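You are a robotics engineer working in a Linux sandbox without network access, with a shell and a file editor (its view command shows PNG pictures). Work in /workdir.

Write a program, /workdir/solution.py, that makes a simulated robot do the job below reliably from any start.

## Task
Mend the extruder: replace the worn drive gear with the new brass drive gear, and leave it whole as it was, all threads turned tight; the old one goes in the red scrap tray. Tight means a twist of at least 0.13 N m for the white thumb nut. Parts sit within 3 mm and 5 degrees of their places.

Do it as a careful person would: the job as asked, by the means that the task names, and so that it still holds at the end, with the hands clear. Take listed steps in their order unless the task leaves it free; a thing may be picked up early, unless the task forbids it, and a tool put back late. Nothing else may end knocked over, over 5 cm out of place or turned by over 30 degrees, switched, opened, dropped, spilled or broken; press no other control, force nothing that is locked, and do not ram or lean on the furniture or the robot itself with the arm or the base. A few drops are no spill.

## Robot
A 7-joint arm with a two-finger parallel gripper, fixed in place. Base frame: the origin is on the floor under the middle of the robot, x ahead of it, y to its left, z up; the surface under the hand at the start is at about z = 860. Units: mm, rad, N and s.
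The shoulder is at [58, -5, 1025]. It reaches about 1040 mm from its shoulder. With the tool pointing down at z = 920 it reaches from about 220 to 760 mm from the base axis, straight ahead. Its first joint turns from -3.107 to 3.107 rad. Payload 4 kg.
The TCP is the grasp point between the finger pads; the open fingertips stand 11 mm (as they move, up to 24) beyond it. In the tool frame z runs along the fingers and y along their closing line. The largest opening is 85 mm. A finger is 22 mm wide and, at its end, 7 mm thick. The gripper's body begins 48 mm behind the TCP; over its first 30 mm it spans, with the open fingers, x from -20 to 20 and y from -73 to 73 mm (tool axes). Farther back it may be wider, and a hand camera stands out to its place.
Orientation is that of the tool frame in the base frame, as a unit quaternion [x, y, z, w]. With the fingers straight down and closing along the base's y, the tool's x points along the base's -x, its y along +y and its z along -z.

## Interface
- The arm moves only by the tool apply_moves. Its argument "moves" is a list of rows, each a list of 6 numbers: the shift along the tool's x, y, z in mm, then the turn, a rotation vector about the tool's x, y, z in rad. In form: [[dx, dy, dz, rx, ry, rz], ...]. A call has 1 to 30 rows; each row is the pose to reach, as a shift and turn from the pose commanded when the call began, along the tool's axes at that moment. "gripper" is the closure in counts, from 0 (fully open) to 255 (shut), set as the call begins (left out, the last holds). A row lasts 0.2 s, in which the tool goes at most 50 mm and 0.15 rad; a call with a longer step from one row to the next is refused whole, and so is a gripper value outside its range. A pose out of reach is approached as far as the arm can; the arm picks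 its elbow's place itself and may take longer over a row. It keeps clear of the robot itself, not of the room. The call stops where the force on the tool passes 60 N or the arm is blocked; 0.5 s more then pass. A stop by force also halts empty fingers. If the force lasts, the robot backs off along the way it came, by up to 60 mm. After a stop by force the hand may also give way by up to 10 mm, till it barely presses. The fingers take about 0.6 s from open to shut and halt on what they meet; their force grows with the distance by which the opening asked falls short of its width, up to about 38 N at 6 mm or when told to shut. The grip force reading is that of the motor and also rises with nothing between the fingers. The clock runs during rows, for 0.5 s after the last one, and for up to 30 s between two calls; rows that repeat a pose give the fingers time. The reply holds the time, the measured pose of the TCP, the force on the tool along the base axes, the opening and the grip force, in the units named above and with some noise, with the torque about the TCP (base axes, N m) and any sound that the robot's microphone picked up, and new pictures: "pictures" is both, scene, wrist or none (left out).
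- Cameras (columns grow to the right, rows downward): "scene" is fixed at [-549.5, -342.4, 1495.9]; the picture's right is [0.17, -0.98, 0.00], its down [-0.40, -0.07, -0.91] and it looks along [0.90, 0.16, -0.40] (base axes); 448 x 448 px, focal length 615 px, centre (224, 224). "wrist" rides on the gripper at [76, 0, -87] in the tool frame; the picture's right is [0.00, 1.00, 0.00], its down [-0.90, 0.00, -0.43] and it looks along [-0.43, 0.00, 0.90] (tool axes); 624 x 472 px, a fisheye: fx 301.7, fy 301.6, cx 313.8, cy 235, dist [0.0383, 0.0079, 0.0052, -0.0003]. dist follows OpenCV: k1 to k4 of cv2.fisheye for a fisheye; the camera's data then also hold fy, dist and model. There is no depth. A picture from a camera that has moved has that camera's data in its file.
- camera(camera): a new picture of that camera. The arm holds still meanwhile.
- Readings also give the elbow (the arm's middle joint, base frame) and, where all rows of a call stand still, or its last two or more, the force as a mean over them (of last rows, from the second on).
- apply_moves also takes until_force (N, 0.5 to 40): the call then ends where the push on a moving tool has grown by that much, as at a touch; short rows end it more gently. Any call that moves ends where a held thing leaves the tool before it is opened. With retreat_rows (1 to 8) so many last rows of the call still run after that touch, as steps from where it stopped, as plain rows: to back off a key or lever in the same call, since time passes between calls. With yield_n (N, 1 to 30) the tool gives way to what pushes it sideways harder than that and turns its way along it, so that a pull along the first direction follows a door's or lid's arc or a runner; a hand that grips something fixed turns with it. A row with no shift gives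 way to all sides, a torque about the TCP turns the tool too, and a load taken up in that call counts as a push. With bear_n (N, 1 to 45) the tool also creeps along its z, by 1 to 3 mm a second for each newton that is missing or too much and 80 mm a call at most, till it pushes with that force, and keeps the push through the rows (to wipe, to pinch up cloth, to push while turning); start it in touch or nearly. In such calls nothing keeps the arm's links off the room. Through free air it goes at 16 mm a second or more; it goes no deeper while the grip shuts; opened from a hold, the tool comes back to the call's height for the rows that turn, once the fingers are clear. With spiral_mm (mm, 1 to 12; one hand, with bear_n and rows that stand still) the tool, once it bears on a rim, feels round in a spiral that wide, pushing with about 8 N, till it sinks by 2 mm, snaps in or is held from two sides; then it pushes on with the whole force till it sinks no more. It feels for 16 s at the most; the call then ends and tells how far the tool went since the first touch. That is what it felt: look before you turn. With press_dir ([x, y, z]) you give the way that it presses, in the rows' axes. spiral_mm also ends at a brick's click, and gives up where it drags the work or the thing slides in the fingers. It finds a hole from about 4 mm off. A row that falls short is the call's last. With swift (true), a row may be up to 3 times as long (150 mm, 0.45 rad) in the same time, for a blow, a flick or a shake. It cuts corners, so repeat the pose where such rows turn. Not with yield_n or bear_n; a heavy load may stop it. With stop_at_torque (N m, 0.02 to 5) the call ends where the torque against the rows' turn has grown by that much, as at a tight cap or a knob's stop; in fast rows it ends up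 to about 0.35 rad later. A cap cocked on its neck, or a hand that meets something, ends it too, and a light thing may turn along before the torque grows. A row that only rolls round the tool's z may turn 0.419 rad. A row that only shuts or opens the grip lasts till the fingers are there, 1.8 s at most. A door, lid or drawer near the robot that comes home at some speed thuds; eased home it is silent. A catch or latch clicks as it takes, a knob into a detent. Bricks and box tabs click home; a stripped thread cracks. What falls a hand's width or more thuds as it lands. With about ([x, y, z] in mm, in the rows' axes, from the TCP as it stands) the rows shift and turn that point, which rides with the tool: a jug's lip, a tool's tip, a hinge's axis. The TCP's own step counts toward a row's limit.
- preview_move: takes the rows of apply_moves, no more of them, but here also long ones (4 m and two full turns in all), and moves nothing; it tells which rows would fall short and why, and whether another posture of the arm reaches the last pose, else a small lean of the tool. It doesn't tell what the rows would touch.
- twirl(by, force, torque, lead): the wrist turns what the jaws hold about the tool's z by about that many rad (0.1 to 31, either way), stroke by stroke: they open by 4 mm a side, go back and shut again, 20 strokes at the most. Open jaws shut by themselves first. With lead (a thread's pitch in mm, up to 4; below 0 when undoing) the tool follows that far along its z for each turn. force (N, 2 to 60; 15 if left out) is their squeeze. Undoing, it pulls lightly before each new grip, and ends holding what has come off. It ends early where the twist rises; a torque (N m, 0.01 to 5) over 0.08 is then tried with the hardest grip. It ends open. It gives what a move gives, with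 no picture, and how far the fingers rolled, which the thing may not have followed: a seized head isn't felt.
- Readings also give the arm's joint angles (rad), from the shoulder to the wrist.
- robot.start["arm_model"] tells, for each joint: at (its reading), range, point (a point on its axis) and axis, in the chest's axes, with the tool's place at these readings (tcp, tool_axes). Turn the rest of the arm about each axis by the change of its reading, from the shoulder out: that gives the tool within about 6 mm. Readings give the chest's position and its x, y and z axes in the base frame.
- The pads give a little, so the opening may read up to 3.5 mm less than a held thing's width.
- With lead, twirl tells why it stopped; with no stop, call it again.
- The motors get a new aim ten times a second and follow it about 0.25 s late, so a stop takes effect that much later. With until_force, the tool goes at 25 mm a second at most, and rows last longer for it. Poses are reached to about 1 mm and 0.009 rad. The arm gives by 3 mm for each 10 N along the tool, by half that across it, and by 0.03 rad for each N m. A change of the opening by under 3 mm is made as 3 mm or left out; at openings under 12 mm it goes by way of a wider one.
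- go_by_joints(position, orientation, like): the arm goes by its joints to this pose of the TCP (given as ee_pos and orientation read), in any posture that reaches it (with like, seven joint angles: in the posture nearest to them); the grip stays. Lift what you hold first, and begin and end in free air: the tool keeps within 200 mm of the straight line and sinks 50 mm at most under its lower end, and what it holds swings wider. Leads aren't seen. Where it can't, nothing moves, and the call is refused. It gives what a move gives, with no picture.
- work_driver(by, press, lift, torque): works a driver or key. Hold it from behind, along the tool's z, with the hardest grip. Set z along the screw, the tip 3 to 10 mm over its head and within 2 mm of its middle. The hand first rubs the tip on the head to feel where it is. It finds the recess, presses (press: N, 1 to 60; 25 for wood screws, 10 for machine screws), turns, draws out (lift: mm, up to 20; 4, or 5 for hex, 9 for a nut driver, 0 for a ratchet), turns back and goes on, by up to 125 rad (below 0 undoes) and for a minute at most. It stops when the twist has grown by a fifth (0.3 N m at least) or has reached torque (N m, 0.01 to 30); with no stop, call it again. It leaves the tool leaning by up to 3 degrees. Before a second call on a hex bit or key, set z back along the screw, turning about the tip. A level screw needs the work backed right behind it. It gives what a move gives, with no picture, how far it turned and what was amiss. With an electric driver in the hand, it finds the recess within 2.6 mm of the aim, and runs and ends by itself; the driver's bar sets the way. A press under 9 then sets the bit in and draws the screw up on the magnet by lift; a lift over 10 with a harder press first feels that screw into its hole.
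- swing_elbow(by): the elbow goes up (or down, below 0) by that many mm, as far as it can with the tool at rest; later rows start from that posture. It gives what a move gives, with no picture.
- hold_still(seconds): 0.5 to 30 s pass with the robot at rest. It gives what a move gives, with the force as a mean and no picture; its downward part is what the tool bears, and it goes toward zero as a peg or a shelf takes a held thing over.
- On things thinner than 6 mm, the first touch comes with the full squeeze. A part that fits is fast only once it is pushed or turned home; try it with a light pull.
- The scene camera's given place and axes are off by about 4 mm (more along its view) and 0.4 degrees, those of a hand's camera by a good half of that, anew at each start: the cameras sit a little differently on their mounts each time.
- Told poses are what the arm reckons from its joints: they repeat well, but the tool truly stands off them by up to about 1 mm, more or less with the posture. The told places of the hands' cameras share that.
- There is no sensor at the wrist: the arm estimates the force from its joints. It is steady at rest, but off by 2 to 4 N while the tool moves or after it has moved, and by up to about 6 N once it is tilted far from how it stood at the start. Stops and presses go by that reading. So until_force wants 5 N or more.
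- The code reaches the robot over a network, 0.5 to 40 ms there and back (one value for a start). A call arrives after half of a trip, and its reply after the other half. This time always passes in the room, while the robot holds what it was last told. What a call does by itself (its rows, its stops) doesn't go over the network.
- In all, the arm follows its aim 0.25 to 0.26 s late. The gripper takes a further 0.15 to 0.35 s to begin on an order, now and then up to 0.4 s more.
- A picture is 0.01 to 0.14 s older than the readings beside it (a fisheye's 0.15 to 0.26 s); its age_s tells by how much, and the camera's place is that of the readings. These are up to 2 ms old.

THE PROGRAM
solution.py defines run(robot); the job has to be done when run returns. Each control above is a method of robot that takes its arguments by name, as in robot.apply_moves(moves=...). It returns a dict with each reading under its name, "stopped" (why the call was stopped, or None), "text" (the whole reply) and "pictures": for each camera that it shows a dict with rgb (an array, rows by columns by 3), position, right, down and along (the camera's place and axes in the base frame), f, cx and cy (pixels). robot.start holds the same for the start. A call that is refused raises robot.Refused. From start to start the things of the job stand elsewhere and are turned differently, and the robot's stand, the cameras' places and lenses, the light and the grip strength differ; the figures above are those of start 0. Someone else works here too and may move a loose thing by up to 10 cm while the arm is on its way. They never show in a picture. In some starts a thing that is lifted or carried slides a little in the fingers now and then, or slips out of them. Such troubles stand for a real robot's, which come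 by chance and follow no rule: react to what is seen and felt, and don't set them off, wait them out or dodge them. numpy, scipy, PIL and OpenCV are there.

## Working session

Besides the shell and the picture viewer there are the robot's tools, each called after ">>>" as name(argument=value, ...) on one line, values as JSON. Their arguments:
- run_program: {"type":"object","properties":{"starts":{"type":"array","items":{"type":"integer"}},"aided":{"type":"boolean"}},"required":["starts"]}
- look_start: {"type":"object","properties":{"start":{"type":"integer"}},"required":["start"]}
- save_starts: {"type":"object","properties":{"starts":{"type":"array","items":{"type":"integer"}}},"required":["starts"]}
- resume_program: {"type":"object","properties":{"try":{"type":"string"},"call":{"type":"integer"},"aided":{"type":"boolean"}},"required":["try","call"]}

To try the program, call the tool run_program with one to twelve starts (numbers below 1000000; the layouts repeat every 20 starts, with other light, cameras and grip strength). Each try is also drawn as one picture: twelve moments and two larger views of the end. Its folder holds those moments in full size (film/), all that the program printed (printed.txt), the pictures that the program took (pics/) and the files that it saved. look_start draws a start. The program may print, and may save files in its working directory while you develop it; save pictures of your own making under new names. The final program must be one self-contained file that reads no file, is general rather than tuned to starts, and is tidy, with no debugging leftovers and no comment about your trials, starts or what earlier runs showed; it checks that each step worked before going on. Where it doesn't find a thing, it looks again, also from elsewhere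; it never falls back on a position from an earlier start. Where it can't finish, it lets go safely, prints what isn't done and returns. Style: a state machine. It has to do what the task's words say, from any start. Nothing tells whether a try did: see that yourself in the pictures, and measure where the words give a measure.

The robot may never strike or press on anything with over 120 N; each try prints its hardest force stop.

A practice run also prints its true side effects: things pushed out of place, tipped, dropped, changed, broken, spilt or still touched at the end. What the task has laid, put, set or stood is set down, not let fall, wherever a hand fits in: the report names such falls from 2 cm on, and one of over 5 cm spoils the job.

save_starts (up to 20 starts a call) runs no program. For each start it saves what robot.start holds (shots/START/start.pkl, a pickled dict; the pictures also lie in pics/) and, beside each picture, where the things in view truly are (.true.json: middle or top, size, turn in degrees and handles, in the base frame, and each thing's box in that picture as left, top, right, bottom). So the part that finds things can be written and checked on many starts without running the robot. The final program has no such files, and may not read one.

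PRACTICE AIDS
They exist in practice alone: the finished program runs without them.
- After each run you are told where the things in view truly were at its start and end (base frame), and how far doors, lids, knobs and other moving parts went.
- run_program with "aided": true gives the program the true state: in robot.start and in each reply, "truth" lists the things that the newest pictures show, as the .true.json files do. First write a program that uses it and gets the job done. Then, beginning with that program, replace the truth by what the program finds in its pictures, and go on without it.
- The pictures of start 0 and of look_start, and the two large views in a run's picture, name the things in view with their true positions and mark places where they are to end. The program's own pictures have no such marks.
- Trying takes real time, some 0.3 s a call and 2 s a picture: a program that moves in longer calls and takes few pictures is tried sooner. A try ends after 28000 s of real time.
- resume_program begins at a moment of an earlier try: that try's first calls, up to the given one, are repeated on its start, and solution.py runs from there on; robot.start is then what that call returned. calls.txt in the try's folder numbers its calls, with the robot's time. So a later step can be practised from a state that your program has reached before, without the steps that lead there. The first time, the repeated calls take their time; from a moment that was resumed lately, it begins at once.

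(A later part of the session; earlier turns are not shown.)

```bash
cd /workdir && ls && cat mk.sh && wc -l src/* dev.py && cat src/a_head.py src/b_vision.py
```

```text
base.py
dbg.py
dev.py
lib.py
mk.sh
p1.py
p10.py
p2.py
p3.py
p4.py
p5.py
p6.py
p7.py
p8.py
p9.py
pics
runs
shots
show.py
solution.py
src
start0
t1.py
t2.py
t3.py
t4.py
t5.py
t6.py
t7.py
t8.py
tl.py
truth.py
v
vis.py
#!/bin/bash
# usage: mk.sh probe.py
cd /workdir
cat src/a_head.py src/b_vision.py $(ls src/c_*.py 2>/dev/null) src/d_arm.py $(ls src/e_*.py 2>/dev/null) > lib.py
if [ -n "$1" ]; then cat lib.py src/z_dev.py $1 > solution.py; else cp lib.py solution.py; fi
python3 -c "import ast;ast.parse(open('solution.py').read())"
   24 src/a_head.py
  265 src/b_vision.py
  127 src/c_find.py
  152 src/d_arm.py
  160 src/e_1scene.py
  464 src/e_2job.py
   33 src/z_dev.py
   39 dev.py
 1264 total
"""Mend the extruder: swap its worn drive gear for the brass one.

Lengths are in mm, angles in rad, forces in N. A pose is [x, y, z, yaw] in the base frame, z being
the height of the thing's top face.
"""
from collections import Counter
from enum import Enum

import cv2
import numpy as np
from scipy import ndimage
from scipy.optimize import least_squares
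from scipy.spatial import cKDTree
from scipy.spatial.transform import Rotation

# Heights of the bench and of the kit's faces over it.
BENCH = 860.0
MAT_TOP = BENCH + 9
TRAY_FLOOR, TRAY_RIM = MAT_TOP + 4, MAT_TOP + 24
BASE_TOP, PLATE_TOP = MAT_TOP + 12, MAT_TOP + 54
GEAR_TOP, COVER_TOP, STUD_TOP, NUT_TOP = PLATE_TOP + 16, PLATE_TOP + 26, PLATE_TOP + 37, PLATE_TOP + 39
# Places along the extruder's plate, from its middle.
STUD_X, SHAFT_X, IDLER_X = 36.0, 10.0, 12.5

# ---------------------------------------------------------------- geometry

UP = np.array([0.0, 0.0, 1.0])
FINGERS_DOWN = Rotation.from_quat([0, 1, 0, 0])


def heading(angle):
    angle = np.asarray(angle, float)
    return np.stack([np.cos(angle), np.sin(angle), np.zeros_like(angle)], -1)


def wrap(angle, period=2 * np.pi):
    return (angle + period / 2) % period - period / 2


def turned(points, yaw):
    c, s = np.cos(yaw), np.sin(yaw)
    return np.asarray(points, float) @ np.array([[c, s, 0], [-s, c, 0], [0, 0, 1]])


def outward(pose, points):
    """Points of a thing's own frame in the base frame."""
    return pose[:3] + turned(points, pose[3])


def inward(pose, points):
    """Points of the base frame in a thing's own frame."""
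    return turned(np.asarray(points, float) - pose[:3], -pose[3])


def apart(a, b):
    return float(np.hypot(a[0] - b[0], a[1] - b[1]))


def box_distance(points, half_x, half_y):
    """Level distance of points from a rectangle about the origin, below 0 inside it."""
    dx, dy = np.abs(points[..., 0]) - half_x, np.abs(points[..., 1]) - half_y
    return np.hypot(np.maximum(dx, 0), np.maximum(dy, 0)) + np.minimum(np.maximum(dx, dy), 0)


# ---------------------------------------------------------------- the outlines of the parts

# A tone is the way the colour changes from outside an edge to inside it.
ANY = np.zeros(3)
LIGHT = np.full(3, 1 / 3)
TEAL = np.array([-0.8, 0.45, 0.35])
ORANGE = np.array([0.8, -0.2, -0.6])
RED = np.array([0.8, -0.6, -0.2])
NEAR, FAR, ALL = 1, -1, 0


def ring(radius, x=0.0):
    count = 64 if radius > 6 else 32
    normals = heading(np.arange(count) * 2 * np.pi / count)
    return radius * normals + [x, 0, 0], normals


def rounded(length, width, corner, step=2.0):
    points, normals = [], []
    half = np.array([length / 2 - corner, width / 2 - corner])
    for quarter in range(4):
        yaw = quarter * np.pi / 2
        a, b = half if quarter % 2 == 0 else half[::-1]
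        along = np.linspace(-b, b, max(2, int(2 * b / step)))
        side = np.stack([np.full_like(along, a + corner), along, 0 * along], 1)
        arc = heading(np.linspace(0, np.pi / 2, int(1.6 * corner / step) + 2)[1:-1])
        points += [turned(side, yaw), turned(corner * arc + [a, b, 0], yaw)]
        normals += [np.tile(heading(yaw), (len(along), 1)), turned(arc, yaw)]
    return np.vstack(points), np.vstack(normals)


class Shape:
    """Level edges of a thing. Each loop: outline, height, the side that shows it, tone."""

    def __init__(self, *loops):
        counts = [len(loop[0][0]) for loop in loops]
        self.points = np.vstack([loop[0][0] + loop[1] * UP for loop in loops])
        self.normals = np.vstack([loop[0][1] for loop in loops])
        self.side = np.repeat([loop[2] for loop in loops], counts)
        self.tone = np.repeat([loop[3] for loop in loops], counts, axis=0)
        self.loop = np.repeat(np.arange(len(loops)), counts)

    def shown(self, view, pose):
        points, normals = outward(pose, self.points), turned(self.normals, pose[3])
        sight = view.place - points
        facing = np.sum(sight * normals, 1) / np.linalg.norm(sight, axis=1)
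        on_side = np.where(self.side == NEAR, facing > 0.05, (self.side == ALL) | (facing <= 0.05))
        return np.flatnonzero(on_side & view.shows(points))


NUT_SHAPE = Shape((ring(11.6), 0, FAR, LIGHT), (ring(11.6), 0, NEAR, ANY),
                  (ring(11.6), -8, NEAR, LIGHT), (ring(3.3), 0, ALL, -LIGHT))
GEAR_SHAPE = Shape((ring(9.8), 0, ALL, ANY), (ring(3.1), 0, ALL, ANY))
COVER_SHAPE = Shape((rounded(94, 34, 9), 0, FAR, TEAL), (rounded(94, 34, 9), -7.5, NEAR, TEAL),
                    (ring(3.5, -STUD_X), 0, ALL, -TEAL), (ring(3.5, STUD_X), 0, ALL, -TEAL))
PLATE_SHAPE = Shape((rounded(94, 46, 6), 0, FAR, ORANGE), (rounded(94, 46, 6), -6.7, NEAR, ORANGE))
TRAY_SHAPE = Shape((rounded(90, 75, 2, 3), 0, FAR, RED), (rounded(90, 75, 2, 3), -24, NEAR, RED))
MAT_SHAPE = Shape((rounded(548, 168, 4, 6), 0, ALL, -ORANGE))


# ---------------------------------------------------------------- pictures

class View:
    """A picture of the wrist camera, with the camera's mount error taken out."""

    def __init__(self, picture, mount, tcp, turn, opening):
        self.rgb = picture["rgb"].astype(np.float32)
        self.told_axes = np.array([picture[k] for k in ("right", "down", "along")], float)
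        self.told_place = np.array(picture["position"], float)
        self.focal = np.array([picture["f"], picture["fy"]], float)
        self.centre = np.array([picture["cx"], picture["cy"]], float)
        self.dist = np.array(picture["dist"], float)
        self.tcp, self.turn = tcp, turn
        self.correct(mount)
        self.mask_hand(opening)

    def correct(self, mount):
        self.axes = Rotation.from_rotvec(mount[3:]).as_matrix() @ self.told_axes
        self.place = self.told_place + mount[:3] @ self.told_axes

    def project(self, points):
        q = (np.asarray(points, float) - self.place) @ self.axes.T
        off_axis = np.hypot(q[..., 0], q[..., 1]) + 1e-9
        angle = np.minimum(np.arctan2(off_axis, q[..., 2]), 1.6)
        bent = angle * np.polyval([*self.dist[::-1], 1.0], angle * angle)
        return q[..., :2] * (bent / off_axis)[..., None] * self.focal + self.centre

    def mask_hand(self, opening):
        """Mark the pixels that show the room, not the hand or the lens's dark corners."""
        v, u = np.indices(self.rgb.shape[:2])
        self.clear = (np.hypot(u - self.centre[0], v - self.centre[1]) < 1.15 * self.focal[0]).astype(np.uint8)
        self.clear[:2], self.clear[-2:], self.clear[:, :2], self.clear[:, -2:] = 0, 0, 0, 0
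        pad, tip = opening / 2 - 0.8, fingertip(opening) + 0.5
        # Each block runs between two sections: half its width in x, its span in y, its z.
        blocks = [((12, pad, pad + 9.5, tip), (12, pad, pad + 9.5, tip - 38)),
                  ((9, pad + 4, pad + 11, tip - 10), (14, pad + 2, pad + 24, tip - 42)),
                  ((20, pad + 1, pad + 14, tip - 48), (20, 7, 22, -75)),
                  ((14, pad + 8, pad + 32, tip - 44), (14, 35, 78, -65)),
                  ((14, 0, 28, -47), (30, 0, 45, -85))]
        for block in blocks:
            for side in (-1, 1):
                corners = [(x, side * y, z) for half, y0, y1, z in np.linspace(*block, 5)
                           for x in (-half, half) for y in (y0, y1)]
                self.mask(self.tcp + self.turn.apply(corners))

    def mask(self, points):
        """Leave out the pixels that a solid round these points hides."""
        hull = cv2.convexHull(np.round(self.project(points)).astype(np.int32))
        cv2.fillConvexPoly(self.clear, hull, 0)
        cv2.polylines(self.clear, [hull], True, 0, 2)

    def sample(self, pixels, image=None, mode=cv2.INTER_CUBIC):
        pixels = np.asarray(pixels, np.float32)
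        grid = pixels.reshape(-1, pixels.shape[-2], 2)
        values = cv2.remap(self.rgb if image is None else image, grid, None, mode)
        return values.reshape(pixels.shape[:-1] + values.shape[2:])

    def shows(self, points):
        return self.sample(self.project(points), self.clear, cv2.INTER_NEAREST) > 0

    def colours(self, points):
        return self.sample(self.project(points))

    def edges(self, points, normals, tones, reach):
        """The strongest edge within reach pixels of each point: its pixel, normal and weight."""
        pixels = self.project(points)
        tangent = self.project(points + 0.1 * np.cross(UP, normals)) - pixels
        across = np.stack([tangent[:, 1], -tangent[:, 0]], 1)
        across /= np.linalg.norm(across, axis=1)[:, None]
        across *= np.sign(np.sum(across * (self.project(points + 0.1 * normals) - pixels), 1))[:, None]
        steps = np.arange(-reach - 1, reach + 1.01, 0.25)
        profile = self.sample(pixels[:, None] + steps[None, :, None] * across[:, None])
        change = profile[:, :-8] - profile[:, 8:]
        strength = np.where(tones.any(1)[:, None], np.sum(change * tones[:, None], 2),
                            np.sqrt(np.mean(change ** 2, 2)))
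        peak = np.argmax(strength[:, 1:-1], 1) + 1
        before, at, after = (strength[np.arange(len(peak)), peak + k] for k in (-1, 0, 1))
        between = np.clip(0.5 * (before - after) / np.minimum(before - 2 * at + after, -1e-6), -1, 1)
        found = pixels + (steps[4:-4][peak] + 0.25 * between)[:, None] * across
        return found, across, np.clip(at / 24, 0, 1) * ((at >= before) & (at >= after) & (at > 4))


class Match:
    """The edges of a picture that go with a shape at a pose."""

    def __init__(self, view, shape, pose, reach):
        self.view, self.shape = view, shape
        self.index = shape.shown(view, pose)
        self.points = shape.points[self.index]
        if len(self.index):
            self.found, self.across, self.weight = view.edges(
                outward(pose, self.points), turned(shape.normals[self.index], pose[3]),
                shape.tone[self.index], reach)
        else:
            self.found, self.across, self.weight = np.zeros((0, 2)), np.zeros((0, 2)), np.zeros(0)

    def misfit(self, pose):
        return np.sum((self.view.project(outward(pose, self.points)) - self.found) * self.across, 1)

    def agrees(self, pose):
        return (self.weight > 0.25) & (np.abs(self.misfit(pose)) < 0.9)


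# The ways in which a fit may move a pose.
SLIDING = np.array([[1, 0, 0, 0], [0, 1, 0, 0.0]])
TURNING = np.array([[1, 0, 0, 0], [0, 1, 0, 0], [0, 0, 0, 0.025]])
SINKING = np.array([[0, 0, 1, 0.0]])


def fit(views, shape, pose, ways=TURNING, reaches=(8, 5, 3, 2, 1.5)):
    """Move a pose till the shape lies on the pictures' edges; also gives the share that agrees."""
    pose = np.array(pose, float)
    for reach in reaches:
        matches = [Match(view, shape, pose, reach) for view in views]
        if sum(len(m.index) for m in matches) < 0.15 * len(shape.points):
            return pose, 0.0

        def misfit(x):
            return np.concatenate([m.weight * m.misfit(pose + x @ ways) for m in matches] + [0.02 * x])

        pose = pose + least_squares(misfit, np.zeros(len(ways)), loss="cauchy", f_scale=0.25 * reach).x @ ways
    return pose, float(np.mean(np.concatenate([m.agrees(pose) for m in matches])))


def solve_mount(views, body):
    """The camera's mount error and the extruder's pose, from views all round the closed extruder."""
    shapes = (NUT_SHAPE, NUT_SHAPE, COVER_SHAPE)

    def poses(x):
        now = body + [x[6], x[7], 0, x[8]]
        nuts = [np.r_[outward(now, [side * STUD_X, 0, NUT_TOP - PLATE_TOP]), 0] for side in (-1, 1)]
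        return nuts + [now + [x[9], x[10], COVER_TOP - PLATE_TOP, x[11]]]

    def misfit(x):
        for view in views:
            view.correct(x[:6])
        now = poses(x)
        return np.concatenate([m.weight * m.misfit(now[k]) for k, m in matches]
                              + [x[:6] / scale[:6], x[9:] / scale[9:]])

    scale = np.array([2.5, 2.5, 2.5, 0.005, 0.005, 0.005, 1, 1, 0.02, 1, 1, 0.02])
    x = np.zeros(12)
    for view in views:
        view.correct(x[:6])
    for reach in (10, 7, 5, 3, 2, 2):
        matches = [(k, Match(view, shapes[k], pose, reach)) for view in views for k, pose in enumerate(poses(x))]
        x = least_squares(misfit, x, loss="cauchy", f_scale=0.25 * reach, x_scale=scale).x
        misfit(x)
    share = np.mean(np.concatenate([m.agrees(poses(x)[k]) for k, m in matches]))
    return x[:6], body + [x[6], x[7], 0, x[8]], float(share)


def fingertip(opening):
    """How far the fingertips stand beyond the TCP."""
    return float(np.sqrt(57.0 ** 2 - (opening / 2 - 5.5) ** 2) - 33.0)


def hexagon_yaw(view, pose):
    """Direction of a corner of a gear's dark hexagonal bore, and how clearly it shows."""
    angles = np.arange(120) * np.pi / 60
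    points = pose[:3] + np.linspace(2.6, 3.6, 6)[:, None, None] * heading(angles)
    light = view.colours(points).mean(axis=(0, 2))
    wave = np.mean(-light * np.exp(6j * angles))
    return float(np.angle(wave) / 6), float(abs(wave) / (light.mean() + 1e-6))
```

```bash
cd /workdir && cat src/c_find.py src/d_arm.py
```

```text
# ---------------------------------------------------------------- finding things

def ramp(value, low, high):
    return np.clip((value - low) / (high - low), 0, 1)


def woodlessness(r, g, b):
    return 1 - ramp((r - b) / r, 0.04, 0.2) * (1 - ramp((r - g) / r, 0.28, 0.42))


def tealness(r, g, b):
    return ramp((np.minimum(g, 1.2 * b) - r) / g, 0.2, 0.45)


def orangeness(r, g, b):
    return ramp((r - g) / r, 0.2, 0.35) * ramp((g - b) / g, 0.2, 0.4)


def redness(r, g, b):
    return ramp((r - g) / r, 0.35, 0.55) * (1 - ramp((g - b) / r, 0.12, 0.22))


def brassiness(r, g, b):
    return ramp((g - b) / g, 0.15, 0.42) * (1 - ramp((r - g) / r, 0.33, 0.45))


def whiteness(r, g, b):
    return np.log(np.minimum(np.minimum(r, g), b))


def darkness(r, g, b):
    return -np.log(np.maximum(np.maximum(r, g), b))


def tint_at(view, tint, points):
    return tint(*np.moveaxis(np.maximum(view.colours(points), 0) + 4, -1, 0))


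class Kind:
    """How a thing looks: its edges, its size, and a tint that is stronger on it than round it."""

    def __init__(self, shape, length, width, corner, height, tint, contrast):
        self.shape, self.tint, self.contrast = shape, tint, contrast
        self.length, self.width, self.corner, self.height = length, width, corner, height
        self.round = length == width
        self.ways = SLIDING if self.round else TURNING
        self.cell = float(np.clip(width / 20, 1.5, 4))
        self.band = 4 * self.cell
        count = int((np.hypot(length, width) / 2 + self.band) / self.cell)
        self.patch = grid_about((0, 0, 0), count * self.cell, self.cell)

    def distance(self, points):
        return box_distance(points, self.length / 2 - self.corner, self.width / 2 - self.corner) - self.corner

    def zones(self, yaw=0.0):
        """The patch's points on the thing's top face, and those in a band round it."""
        distance = self.distance(turned(self.patch, -yaw))
        bore = self.round & (distance < 4 - self.corner)
        return (distance < -0.5) & ~bore, (distance > 1) & (distance < self.band)

    def stands_out(self, views, pose):
        points = outward(pose, self.patch)
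        means = []
        for zone in self.zones():
            values = np.concatenate([tint_at(v, self.tint, points)[zone & v.shows(points)] for v in views])
            if len(values) < 0.3 * zone.sum():
                return False
            means.append(values.mean())
        return means[0] - means[1] > self.contrast

    def solid(self, pose):
        """Points round the thing's top and bottom, with a little to spare."""
        outline = rounded(self.length + 2, self.width + 2, self.corner + 1, 6)[0]
        return outward(pose, np.vstack([outline, outline - self.height * UP]))

    def best(self, views, guesses):
        """The exact pose of the likest such thing at one of the guesses, or None."""
        fits = sorted((fit(views, self.shape, guess, self.ways) for guess in guesses), key=lambda f: -f[1])
        return next((pose for pose, share in fits if share > 0.55 and self.stands_out(views, pose)), None)

    def guesses(self, views, centre, reach, allowed=None, count=5):
        """Poses at the height of centre where the tint has the thing's outline, best first."""
        tops = grid_about(centre, reach, self.cell)
        points = tops - self.height / 2 * UP
        shown = np.array([view.shows(points) for view in views], np.float32)
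        seen = shown.max(0)
        tint = sum(s * tint_at(v, self.tint, points) for s, v in zip(shown, views)) / np.maximum(shown.sum(0), 1)
        best, best_yaw = np.full(seen.shape, -9.0), np.zeros(seen.shape)
        for yaw in [0.0] if self.round else np.arange(0, np.pi, 5 * self.cell / self.length):
            means = []
            for zone in self.zones(yaw):
                kernel = zone.astype(np.float32) / zone.sum()
                share = cv2.filter2D(seen, -1, kernel, borderType=cv2.BORDER_CONSTANT)
                total = cv2.filter2D(tint.astype(np.float32), -1, kernel, borderType=cv2.BORDER_CONSTANT)
                means.append(np.where(share > 0.55, total / np.maximum(share, 0.1), np.nan))
            score = np.nan_to_num(means[0] - means[1], nan=-9.0)
            best_yaw[score > best] = yaw
            best = np.maximum(best, score)
        if allowed is not None:
            best[~allowed(tops)] = -9.0
        peaks = (best == ndimage.maximum_filter(best, int(0.6 * self.width / self.cell))) & (best > self.contrast)
        order = np.argsort(-best[peaks])[:count]
        return [np.r_[point, yaw] for point, yaw in zip(tops[peaks][order], best_yaw[peaks][order])]

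    def find(self, views, near, reach, allowed=None):
        """The pose of such a thing within reach of a pose, at its height and turned most like it."""
        pose = self.best(views, [near] + self.guesses(views, near, reach + self.length, allowed))
        if pose is not None:
            pose[3] = near[3] + wrap(pose[3] - near[3], np.pi)
        return pose


def grid_about(centre, reach, cell):
    steps = np.arange(-round(reach / cell), round(reach / cell) + 1) * cell
    x, y = np.meshgrid(centre[0] + steps, centre[1] + steps)
    return np.stack([x, y, np.full_like(x, centre[2])], -1)


MAT = Kind(MAT_SHAPE, 548, 168, 4, 0, woodlessness, 0.45)
TRAY = Kind(TRAY_SHAPE, 90, 75, 2, 24, redness, 0.4)
PLATE = Kind(PLATE_SHAPE, 94, 46, 6, 8, orangeness, 0.3)
COVER = Kind(COVER_SHAPE, 94, 34, 9, 8, tealness, 0.3)
NUT = Kind(NUT_SHAPE, 23, 23, 11.5, 13, whiteness, 0.15)
BRASS_GEAR = Kind(GEAR_SHAPE, 20, 20, 10, 16, brassiness, 0.15)
WORN_GEAR = Kind(GEAR_SHAPE, 20, 20, 10, 16, darkness, 0.1)


# ---------------------------------------------------------------- the arm

SHOULDER = np.array([60.0, 0.0, 1025.0])


class Trouble(Exception):
    """A step didn't work."""


class Dropped(Trouble):
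    """The held part has left the fingers."""


def fingers_down(yaw):
    return Rotation.from_euler("z", yaw) * FINGERS_DOWN


def counts(opening):
    return int(round(np.interp(opening, [0, 18.1, 27.9, 45.1, 65.1, 85.3], [255, 200, 170, 120, 60, 0])))


def at_height(point, z):
    return np.array([point[0], point[1], z], float)


def spare_reach(place):
    """How much farther out the arm could hold the TCP, with the fingers down."""
    offset = np.asarray(place)[..., :3] - SHOULDER
    return np.sqrt(730.0 ** 2 - (offset[..., 2] + 310) ** 2) - np.hypot(offset[..., 0], offset[..., 1])


def azimuth(place):
    return np.arctan2(place[..., 1] - SHOULDER[1], place[..., 0] - SHOULDER[0])


def within_reach(place):
    return place[:3] + min(spare_reach(place), 0) * heading(azimuth(place))


def wrist_angle(yaw, place):
    """How far a yaw of the hand at a place is from the middle of the wrist's range."""
    return wrap(yaw - azimuth(place) + np.pi)


class Arm:
    """Works with the fingers down. The hand's camera is on the side opposite to its yaw."""

    def __init__(self, robot):
        self.robot = robot
        self.mount = np.zeros(6)
        self.held_width = None
        self.read(robot.start)

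    def read(self, reply):
        self.place = np.array(reply["ee_pos"], float)
        self.turn = Rotation.from_quat(reply["orientation"])
        self.yaw = float((self.turn * FINGERS_DOWN.inv()).as_euler("ZYX")[0])
        self.pose = np.r_[self.place, self.yaw]
        self.opening = float(reply["grip_width"])
        self.twist = float(reply["ft_torque"][2])
        if self.held_width and self.opening < self.held_width - 6:
            self.held_width = None
            raise Dropped("it slipped out of the fingers")
        return reply

    def send(self, rows, **options):
        """Run rows; true if something stopped them."""
        rows = [[float(value) for value in row] for row in rows]
        return bool(self.read(self.robot.apply_moves(moves=rows, **options))["stopped"])

    def row(self, place, yaw):
        back = self.turn.inv()
        return np.r_[back.apply(place - self.place), (back * fingers_down(yaw)).as_rotvec()]

    def roll_to(self, yaw, place):
        """The roll that leads to a yaw at a place without passing the wrist's limit."""
        short = wrap(yaw - self.yaw)
        wanted = wrist_angle(yaw, place) - wrist_angle(self.yaw, self.place)
        return short + 2 * np.pi * round((wanted - short) / (2 * np.pi))

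    def go(self, place, yaw=None, **options):
        """A straight move through free air."""
        place, start, first = np.array(place[:3], float), self.place, self.yaw
        roll = 0.0 if yaw is None else self.roll_to(yaw, place)
        count = int(np.ceil(max(np.linalg.norm(place - start) / 35, abs(roll) / 0.13, 1)))
        for done in range(0, count, 30):
            shares = np.arange(done + 1, min(done + 30, count) + 1) / count
            if self.send([self.row(start + s * (place - start), first + s * roll) for s in shares], **options):
                raise Trouble("the arm was stopped on its way")
        if np.linalg.norm(self.place - place) > 5:
            raise Trouble("the arm fell short of its aim")

    def settle(self, place, yaw):
        """Go to a pose and take out most of what the joints' friction leaves."""
        self.go(place, yaw)
        for _ in range(3):
            if apart(self.place, place) < 0.45 and abs(wrap(self.yaw - yaw)) < 0.01:
                break
            self.send([0.6 * self.row(place[:3], yaw)])

    def shift(self, heights, **options):
        """Straight up or down through these heights over the present one."""
        return self.send([np.r_[self.turn.inv().apply(height * UP), 0, 0, 0] for height in heights], **options)

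    def rise_to(self, z):
        if z > self.place[2] + 1:
            height = z - self.place[2]
            self.shift(np.linspace(0, height, int(height / 25) + 2)[1:])
        if self.place[2] < z - 5:
            raise Trouble("the arm can't rise here")

    def feel_to(self, z, force=6.0):
        """Creep up or down to a height, or till something resists; true if something did."""
        for _ in range(3):
            before = self.place[2]
            count = int(np.clip(np.ceil(abs(z - before) / 1.8), 1, 30))
            if not self.shift(np.linspace(0, z - before, count + 1)[1:], until_force=force):
                return False
            if abs(self.place[2] - before) < 1.5 or abs(self.place[2] - z) < 6:
                break
        return True

    def roll(self, angles, **options):
        """Turn clockwise, as seen from above, through these angles."""
        return self.send([[0, 0, 0, 0, 0, angle] for angle in angles], **options)

    def open(self, opening):
        self.held_width = None
        self.send([np.zeros(6)], gripper=counts(opening))

    def grip(self, width):
        self.send([np.zeros(6)], gripper=255)
        if abs(self.opening - width) > 2.5:
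            raise Trouble("the fingers didn't close on it")
        self.held_width = width

    def twirl(self, **options):
        self.held_width = None
        return self.read(self.robot.twirl(**options))["text"]

    def swing_to(self, place, yaw):
        """Go by the joints, into a posture with the elbow up and the wrist free to turn."""
        like = [azimuth(place), 0.2, 0.0, 1.3, 0.0, 1.6, wrist_angle(yaw, place)]
        self.read(self.robot.go_by_joints(position=place.tolist(), like=[float(q) for q in like],
                                          orientation=fingers_down(yaw).as_quat().tolist()))

    def look(self):
        self.read(self.robot.hold_still(seconds=0.5))
        picture = self.robot.camera(camera="wrist")["pictures"]["wrist"]
        return View(picture, self.mount, self.place, self.turn, self.opening)
```

```bash
cd /workdir && cat src/e_1scene.py
```

```text
# ---------------------------------------------------------------- what stands where

class Part:
    """A part of the extruder. depth is how far under the TCP its top is held."""

    def __init__(self, name, kind, seat_x, seat_top, depth, mounted=True):
        self.name, self.kind, self.depth = name, kind, depth
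        self.seat_x, self.seat_top = seat_x, seat_top
        self.opening = kind.width + 13
        self.mounted = mounted
        self.pose = None
        self.finished = False


def underside(boxes):
    """Points that cover level boxes, each given as x from, x to, half its width in y, z."""
    return np.array([(x, y, z) for x0, x1, half, z in boxes
                     for x in np.linspace(x0, x1, int((x1 - x0) / 9) + 2)
                     for y in np.linspace(-half, half, int(2 * half / 9) + 2)])


def hand_underside(opening):
    half = opening / 2
    return underside([(-11, 11, half + 9, -fingertip(opening)), (-14, 14, half + 24, -8), (-20, 20, half + 34, 18),
                      (-22, 22, 70, 44), (-45, 45, 45, 70), (-105, -40, 45, 68)])


def load_underside(part):
    kind = part.kind
    return underside([(-kind.length / 2, kind.length / 2, kind.width / 2, -part.depth - kind.height)])


class Scene:
    """The kit as last seen. The board's y points away from the robot, to the leaflet."""

    def __init__(self):
        self.board = self.body = self.tray = None
        self.clutter = np.zeros((0, 3))
        self.nuts = [Part("first thumb nut", NUT, -STUD_X, NUT_TOP, 14.5),
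                     Part("second thumb nut", NUT, STUD_X, NUT_TOP, 14.5)]
        self.cover = Part("cover", COVER, 0.0, COVER_TOP, 16.0)
        self.worn = Part("worn gear", WORN_GEAR, None, GEAR_TOP, 11.5)
        self.brass = Part("brass gear", BRASS_GEAR, None, GEAR_TOP, 11.0, mounted=False)
        self.parts = [*self.nuts, self.cover, self.worn, self.brass]

    def on_body(self, x, z, y=0.0):
        return np.r_[at_height(outward(self.body, [x, y, 0]), z), self.body[3]]

    def on_board(self, x, y, z):
        return np.r_[at_height(outward(self.board, [x, y, 0]), z), self.board[3]]

    def seat(self, part):
        return self.on_body(part.seat_x, part.seat_top)

    def over_board(self, points, margin=0.0):
        return MAT.distance(inward(self.board, points)) < margin

    def blocks(self, without=None):
        """What stands on the bench, as boxes: pose of the top face, half length, half width."""
        yield self.board, 280, 90
        yield self.on_body(0, BASE_TOP), 60, 42
        yield self.on_body(0, PLATE_TOP), 47, 23
        yield self.on_body(0, GEAR_TOP + 3), 9, 58
        yield self.on_body(0, GEAR_TOP + 2), 24, 11
        if self.cover.mounted:
            yield self.seat(self.cover), 47, 17
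        for nut in self.nuts:
            half = 11.5 if nut.mounted else 5
            yield self.seat(nut), half, half
        if self.tray is not None:
            yield self.tray - [0, 0, TRAY_RIM - TRAY_FLOOR, 0], 45, 37.5
            for side in (-1, 1):
                yield np.r_[outward(self.tray, [side * 43.5, 0, 0]), self.tray[3]], 1.5, 37.5
                yield np.r_[outward(self.tray, [0, side * 36, 0]), self.tray[3]], 45, 1.5
        for part in self.parts:
            if part.pose is not None and part is not without:
                yield part.pose, part.kind.length / 2, part.kind.width / 2

    def ground(self, points, margin=0.0, without=None):
        """The height of the highest thing within a margin of each point."""
        behind = inward(self.board, points)[..., 1] + margin - 105
        height = BENCH + np.clip(2.3 * behind, 0, 245)
        for pose, half_x, half_y in self.blocks(without):
            near = box_distance(inward(pose, points), half_x, half_y) < margin
            height = np.where(near, np.maximum(height, pose[2]), height)
        return height

    def lowest(self, places, yaw, points, margin, without=None):
        """The lowest TCP, over each place, at which these points of the hand touch nothing."""
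        spread = np.asarray(places)[..., None, :3] + turned(points, yaw)
        return np.max(self.ground(spread, margin, without) - points[:, 2], axis=-1)

    def note_clutter(self, views):
        """Note where none of the views shows bare mat, though no part is known to stand there."""
        points = grid_about(self.board, 290, 3)
        points = points[self.over_board(points) & (self.ground(points, 4) == MAT_TOP)][None]
        bare = np.zeros(points.shape[1], bool)
        for view in views:
            rgb, shown = view.colours(points)[0] + 4, view.shows(points)[0]
            if shown.sum() > 100:
                ratio = rgb / np.median(rgb[shown], axis=0)
                bare |= shown & (np.ptp(ratio, axis=1) < 0.2 * ratio.max(1)) & (ratio.min(1) < 1.35)
        self.clutter = points[0, ~bare]

    def parking_place(self, part):
        """A pose of the part on bare mat near the extruder, with room round it for the hand."""
        kind = part.kind
        hand, load = hand_underside(part.opening), load_underside(part)
        low = np.vstack([load, hand[hand[:, 2] < -15]])
        z = MAT_TOP + kind.height + part.depth
        places = grid_about(at_height(self.board, z), 290, 8).reshape(-1, 3)
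        places = places[self.over_board(places, -20) & (spare_reach(places + 80 * UP) > 5)]
        costs = np.linalg.norm(places - at_height(self.body, z), axis=1)
        for other in self.parts:
            if other.pose is not None and other is not part:
                costs += 3 * np.maximum(45 - other.kind.distance(inward(other.pose, places)), 0)
        clutter = cKDTree(np.vstack([self.clutter[:, :2], SHOULDER[:2]]))
        for margin in (12, 8, 5):
            choices = []
            for turn in (0, -np.pi / 2, np.pi / 2, np.pi):
                yaw = self.board[3] + turn
                feet = places[:, None] + turned(low, yaw)
                free = (self.over_board(feet, -margin / 2).all(1) & (np.abs(wrist_angle(yaw, places)) < 2.7)
                        & (clutter.query(feet[..., :2])[0].min(1) > margin / 2 + 3))
                free[free] = self.lowest(places[free], yaw, np.vstack([hand, load]), margin, part) < z + 0.1
                choices += [(cost + 40 * abs(turn), *place, yaw) for cost, place in zip(costs[free], places[free])]
            if choices:
                return np.array(min(choices)[1:]) - [0, 0, part.depth, 0]
        raise Trouble("there is no free place on the mat")

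    def grasp_yaw(self, part, yaws):
        """The first of these yaws at which the open hand has room to take the part, else the best."""
        place = part.pose[:3] + part.depth * UP
        hand = hand_underside(part.opening)
        yaws = [yaw for yaw in yaws if abs(wrist_angle(yaw, place)) < 2.8]
        for margin in (5, 2, -1):
            for yaw in yaws:
                if self.lowest(place, yaw, hand, margin, part) < place[2] + 0.5:
                    return yaw
        return min(yaws, key=lambda yaw: self.lowest(place, yaw, hand, -1, part))

    def find_loose(self, part, views, near, reach):
        """Where the part stands upright, on whatever level face is under it."""
        twins = [p for p in self.parts if p is not part and p.kind.shape is part.kind.shape]
        taken = [self.seat(p) if p.mounted else p.pose for p in twins if p.mounted or p.pose is not None]

        def allowed(tops):
            free = self.over_board(tops, 45) & (np.abs(self.ground(tops, 0, part) - floor) < 0.5)
            for pose in taken:
                free &= np.linalg.norm(tops - pose[:3], axis=-1) > 15
            return free

        for floor in (MAT_TOP, BENCH, TRAY_FLOOR, BASE_TOP, PLATE_TOP, COVER_TOP):
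            start = np.r_[near[:2], floor + part.kind.height, near[3]]
            pose = part.kind.find(views, start, reach, allowed)
            if pose is not None and allowed(pose[:3]):
                return pose
        return None
```

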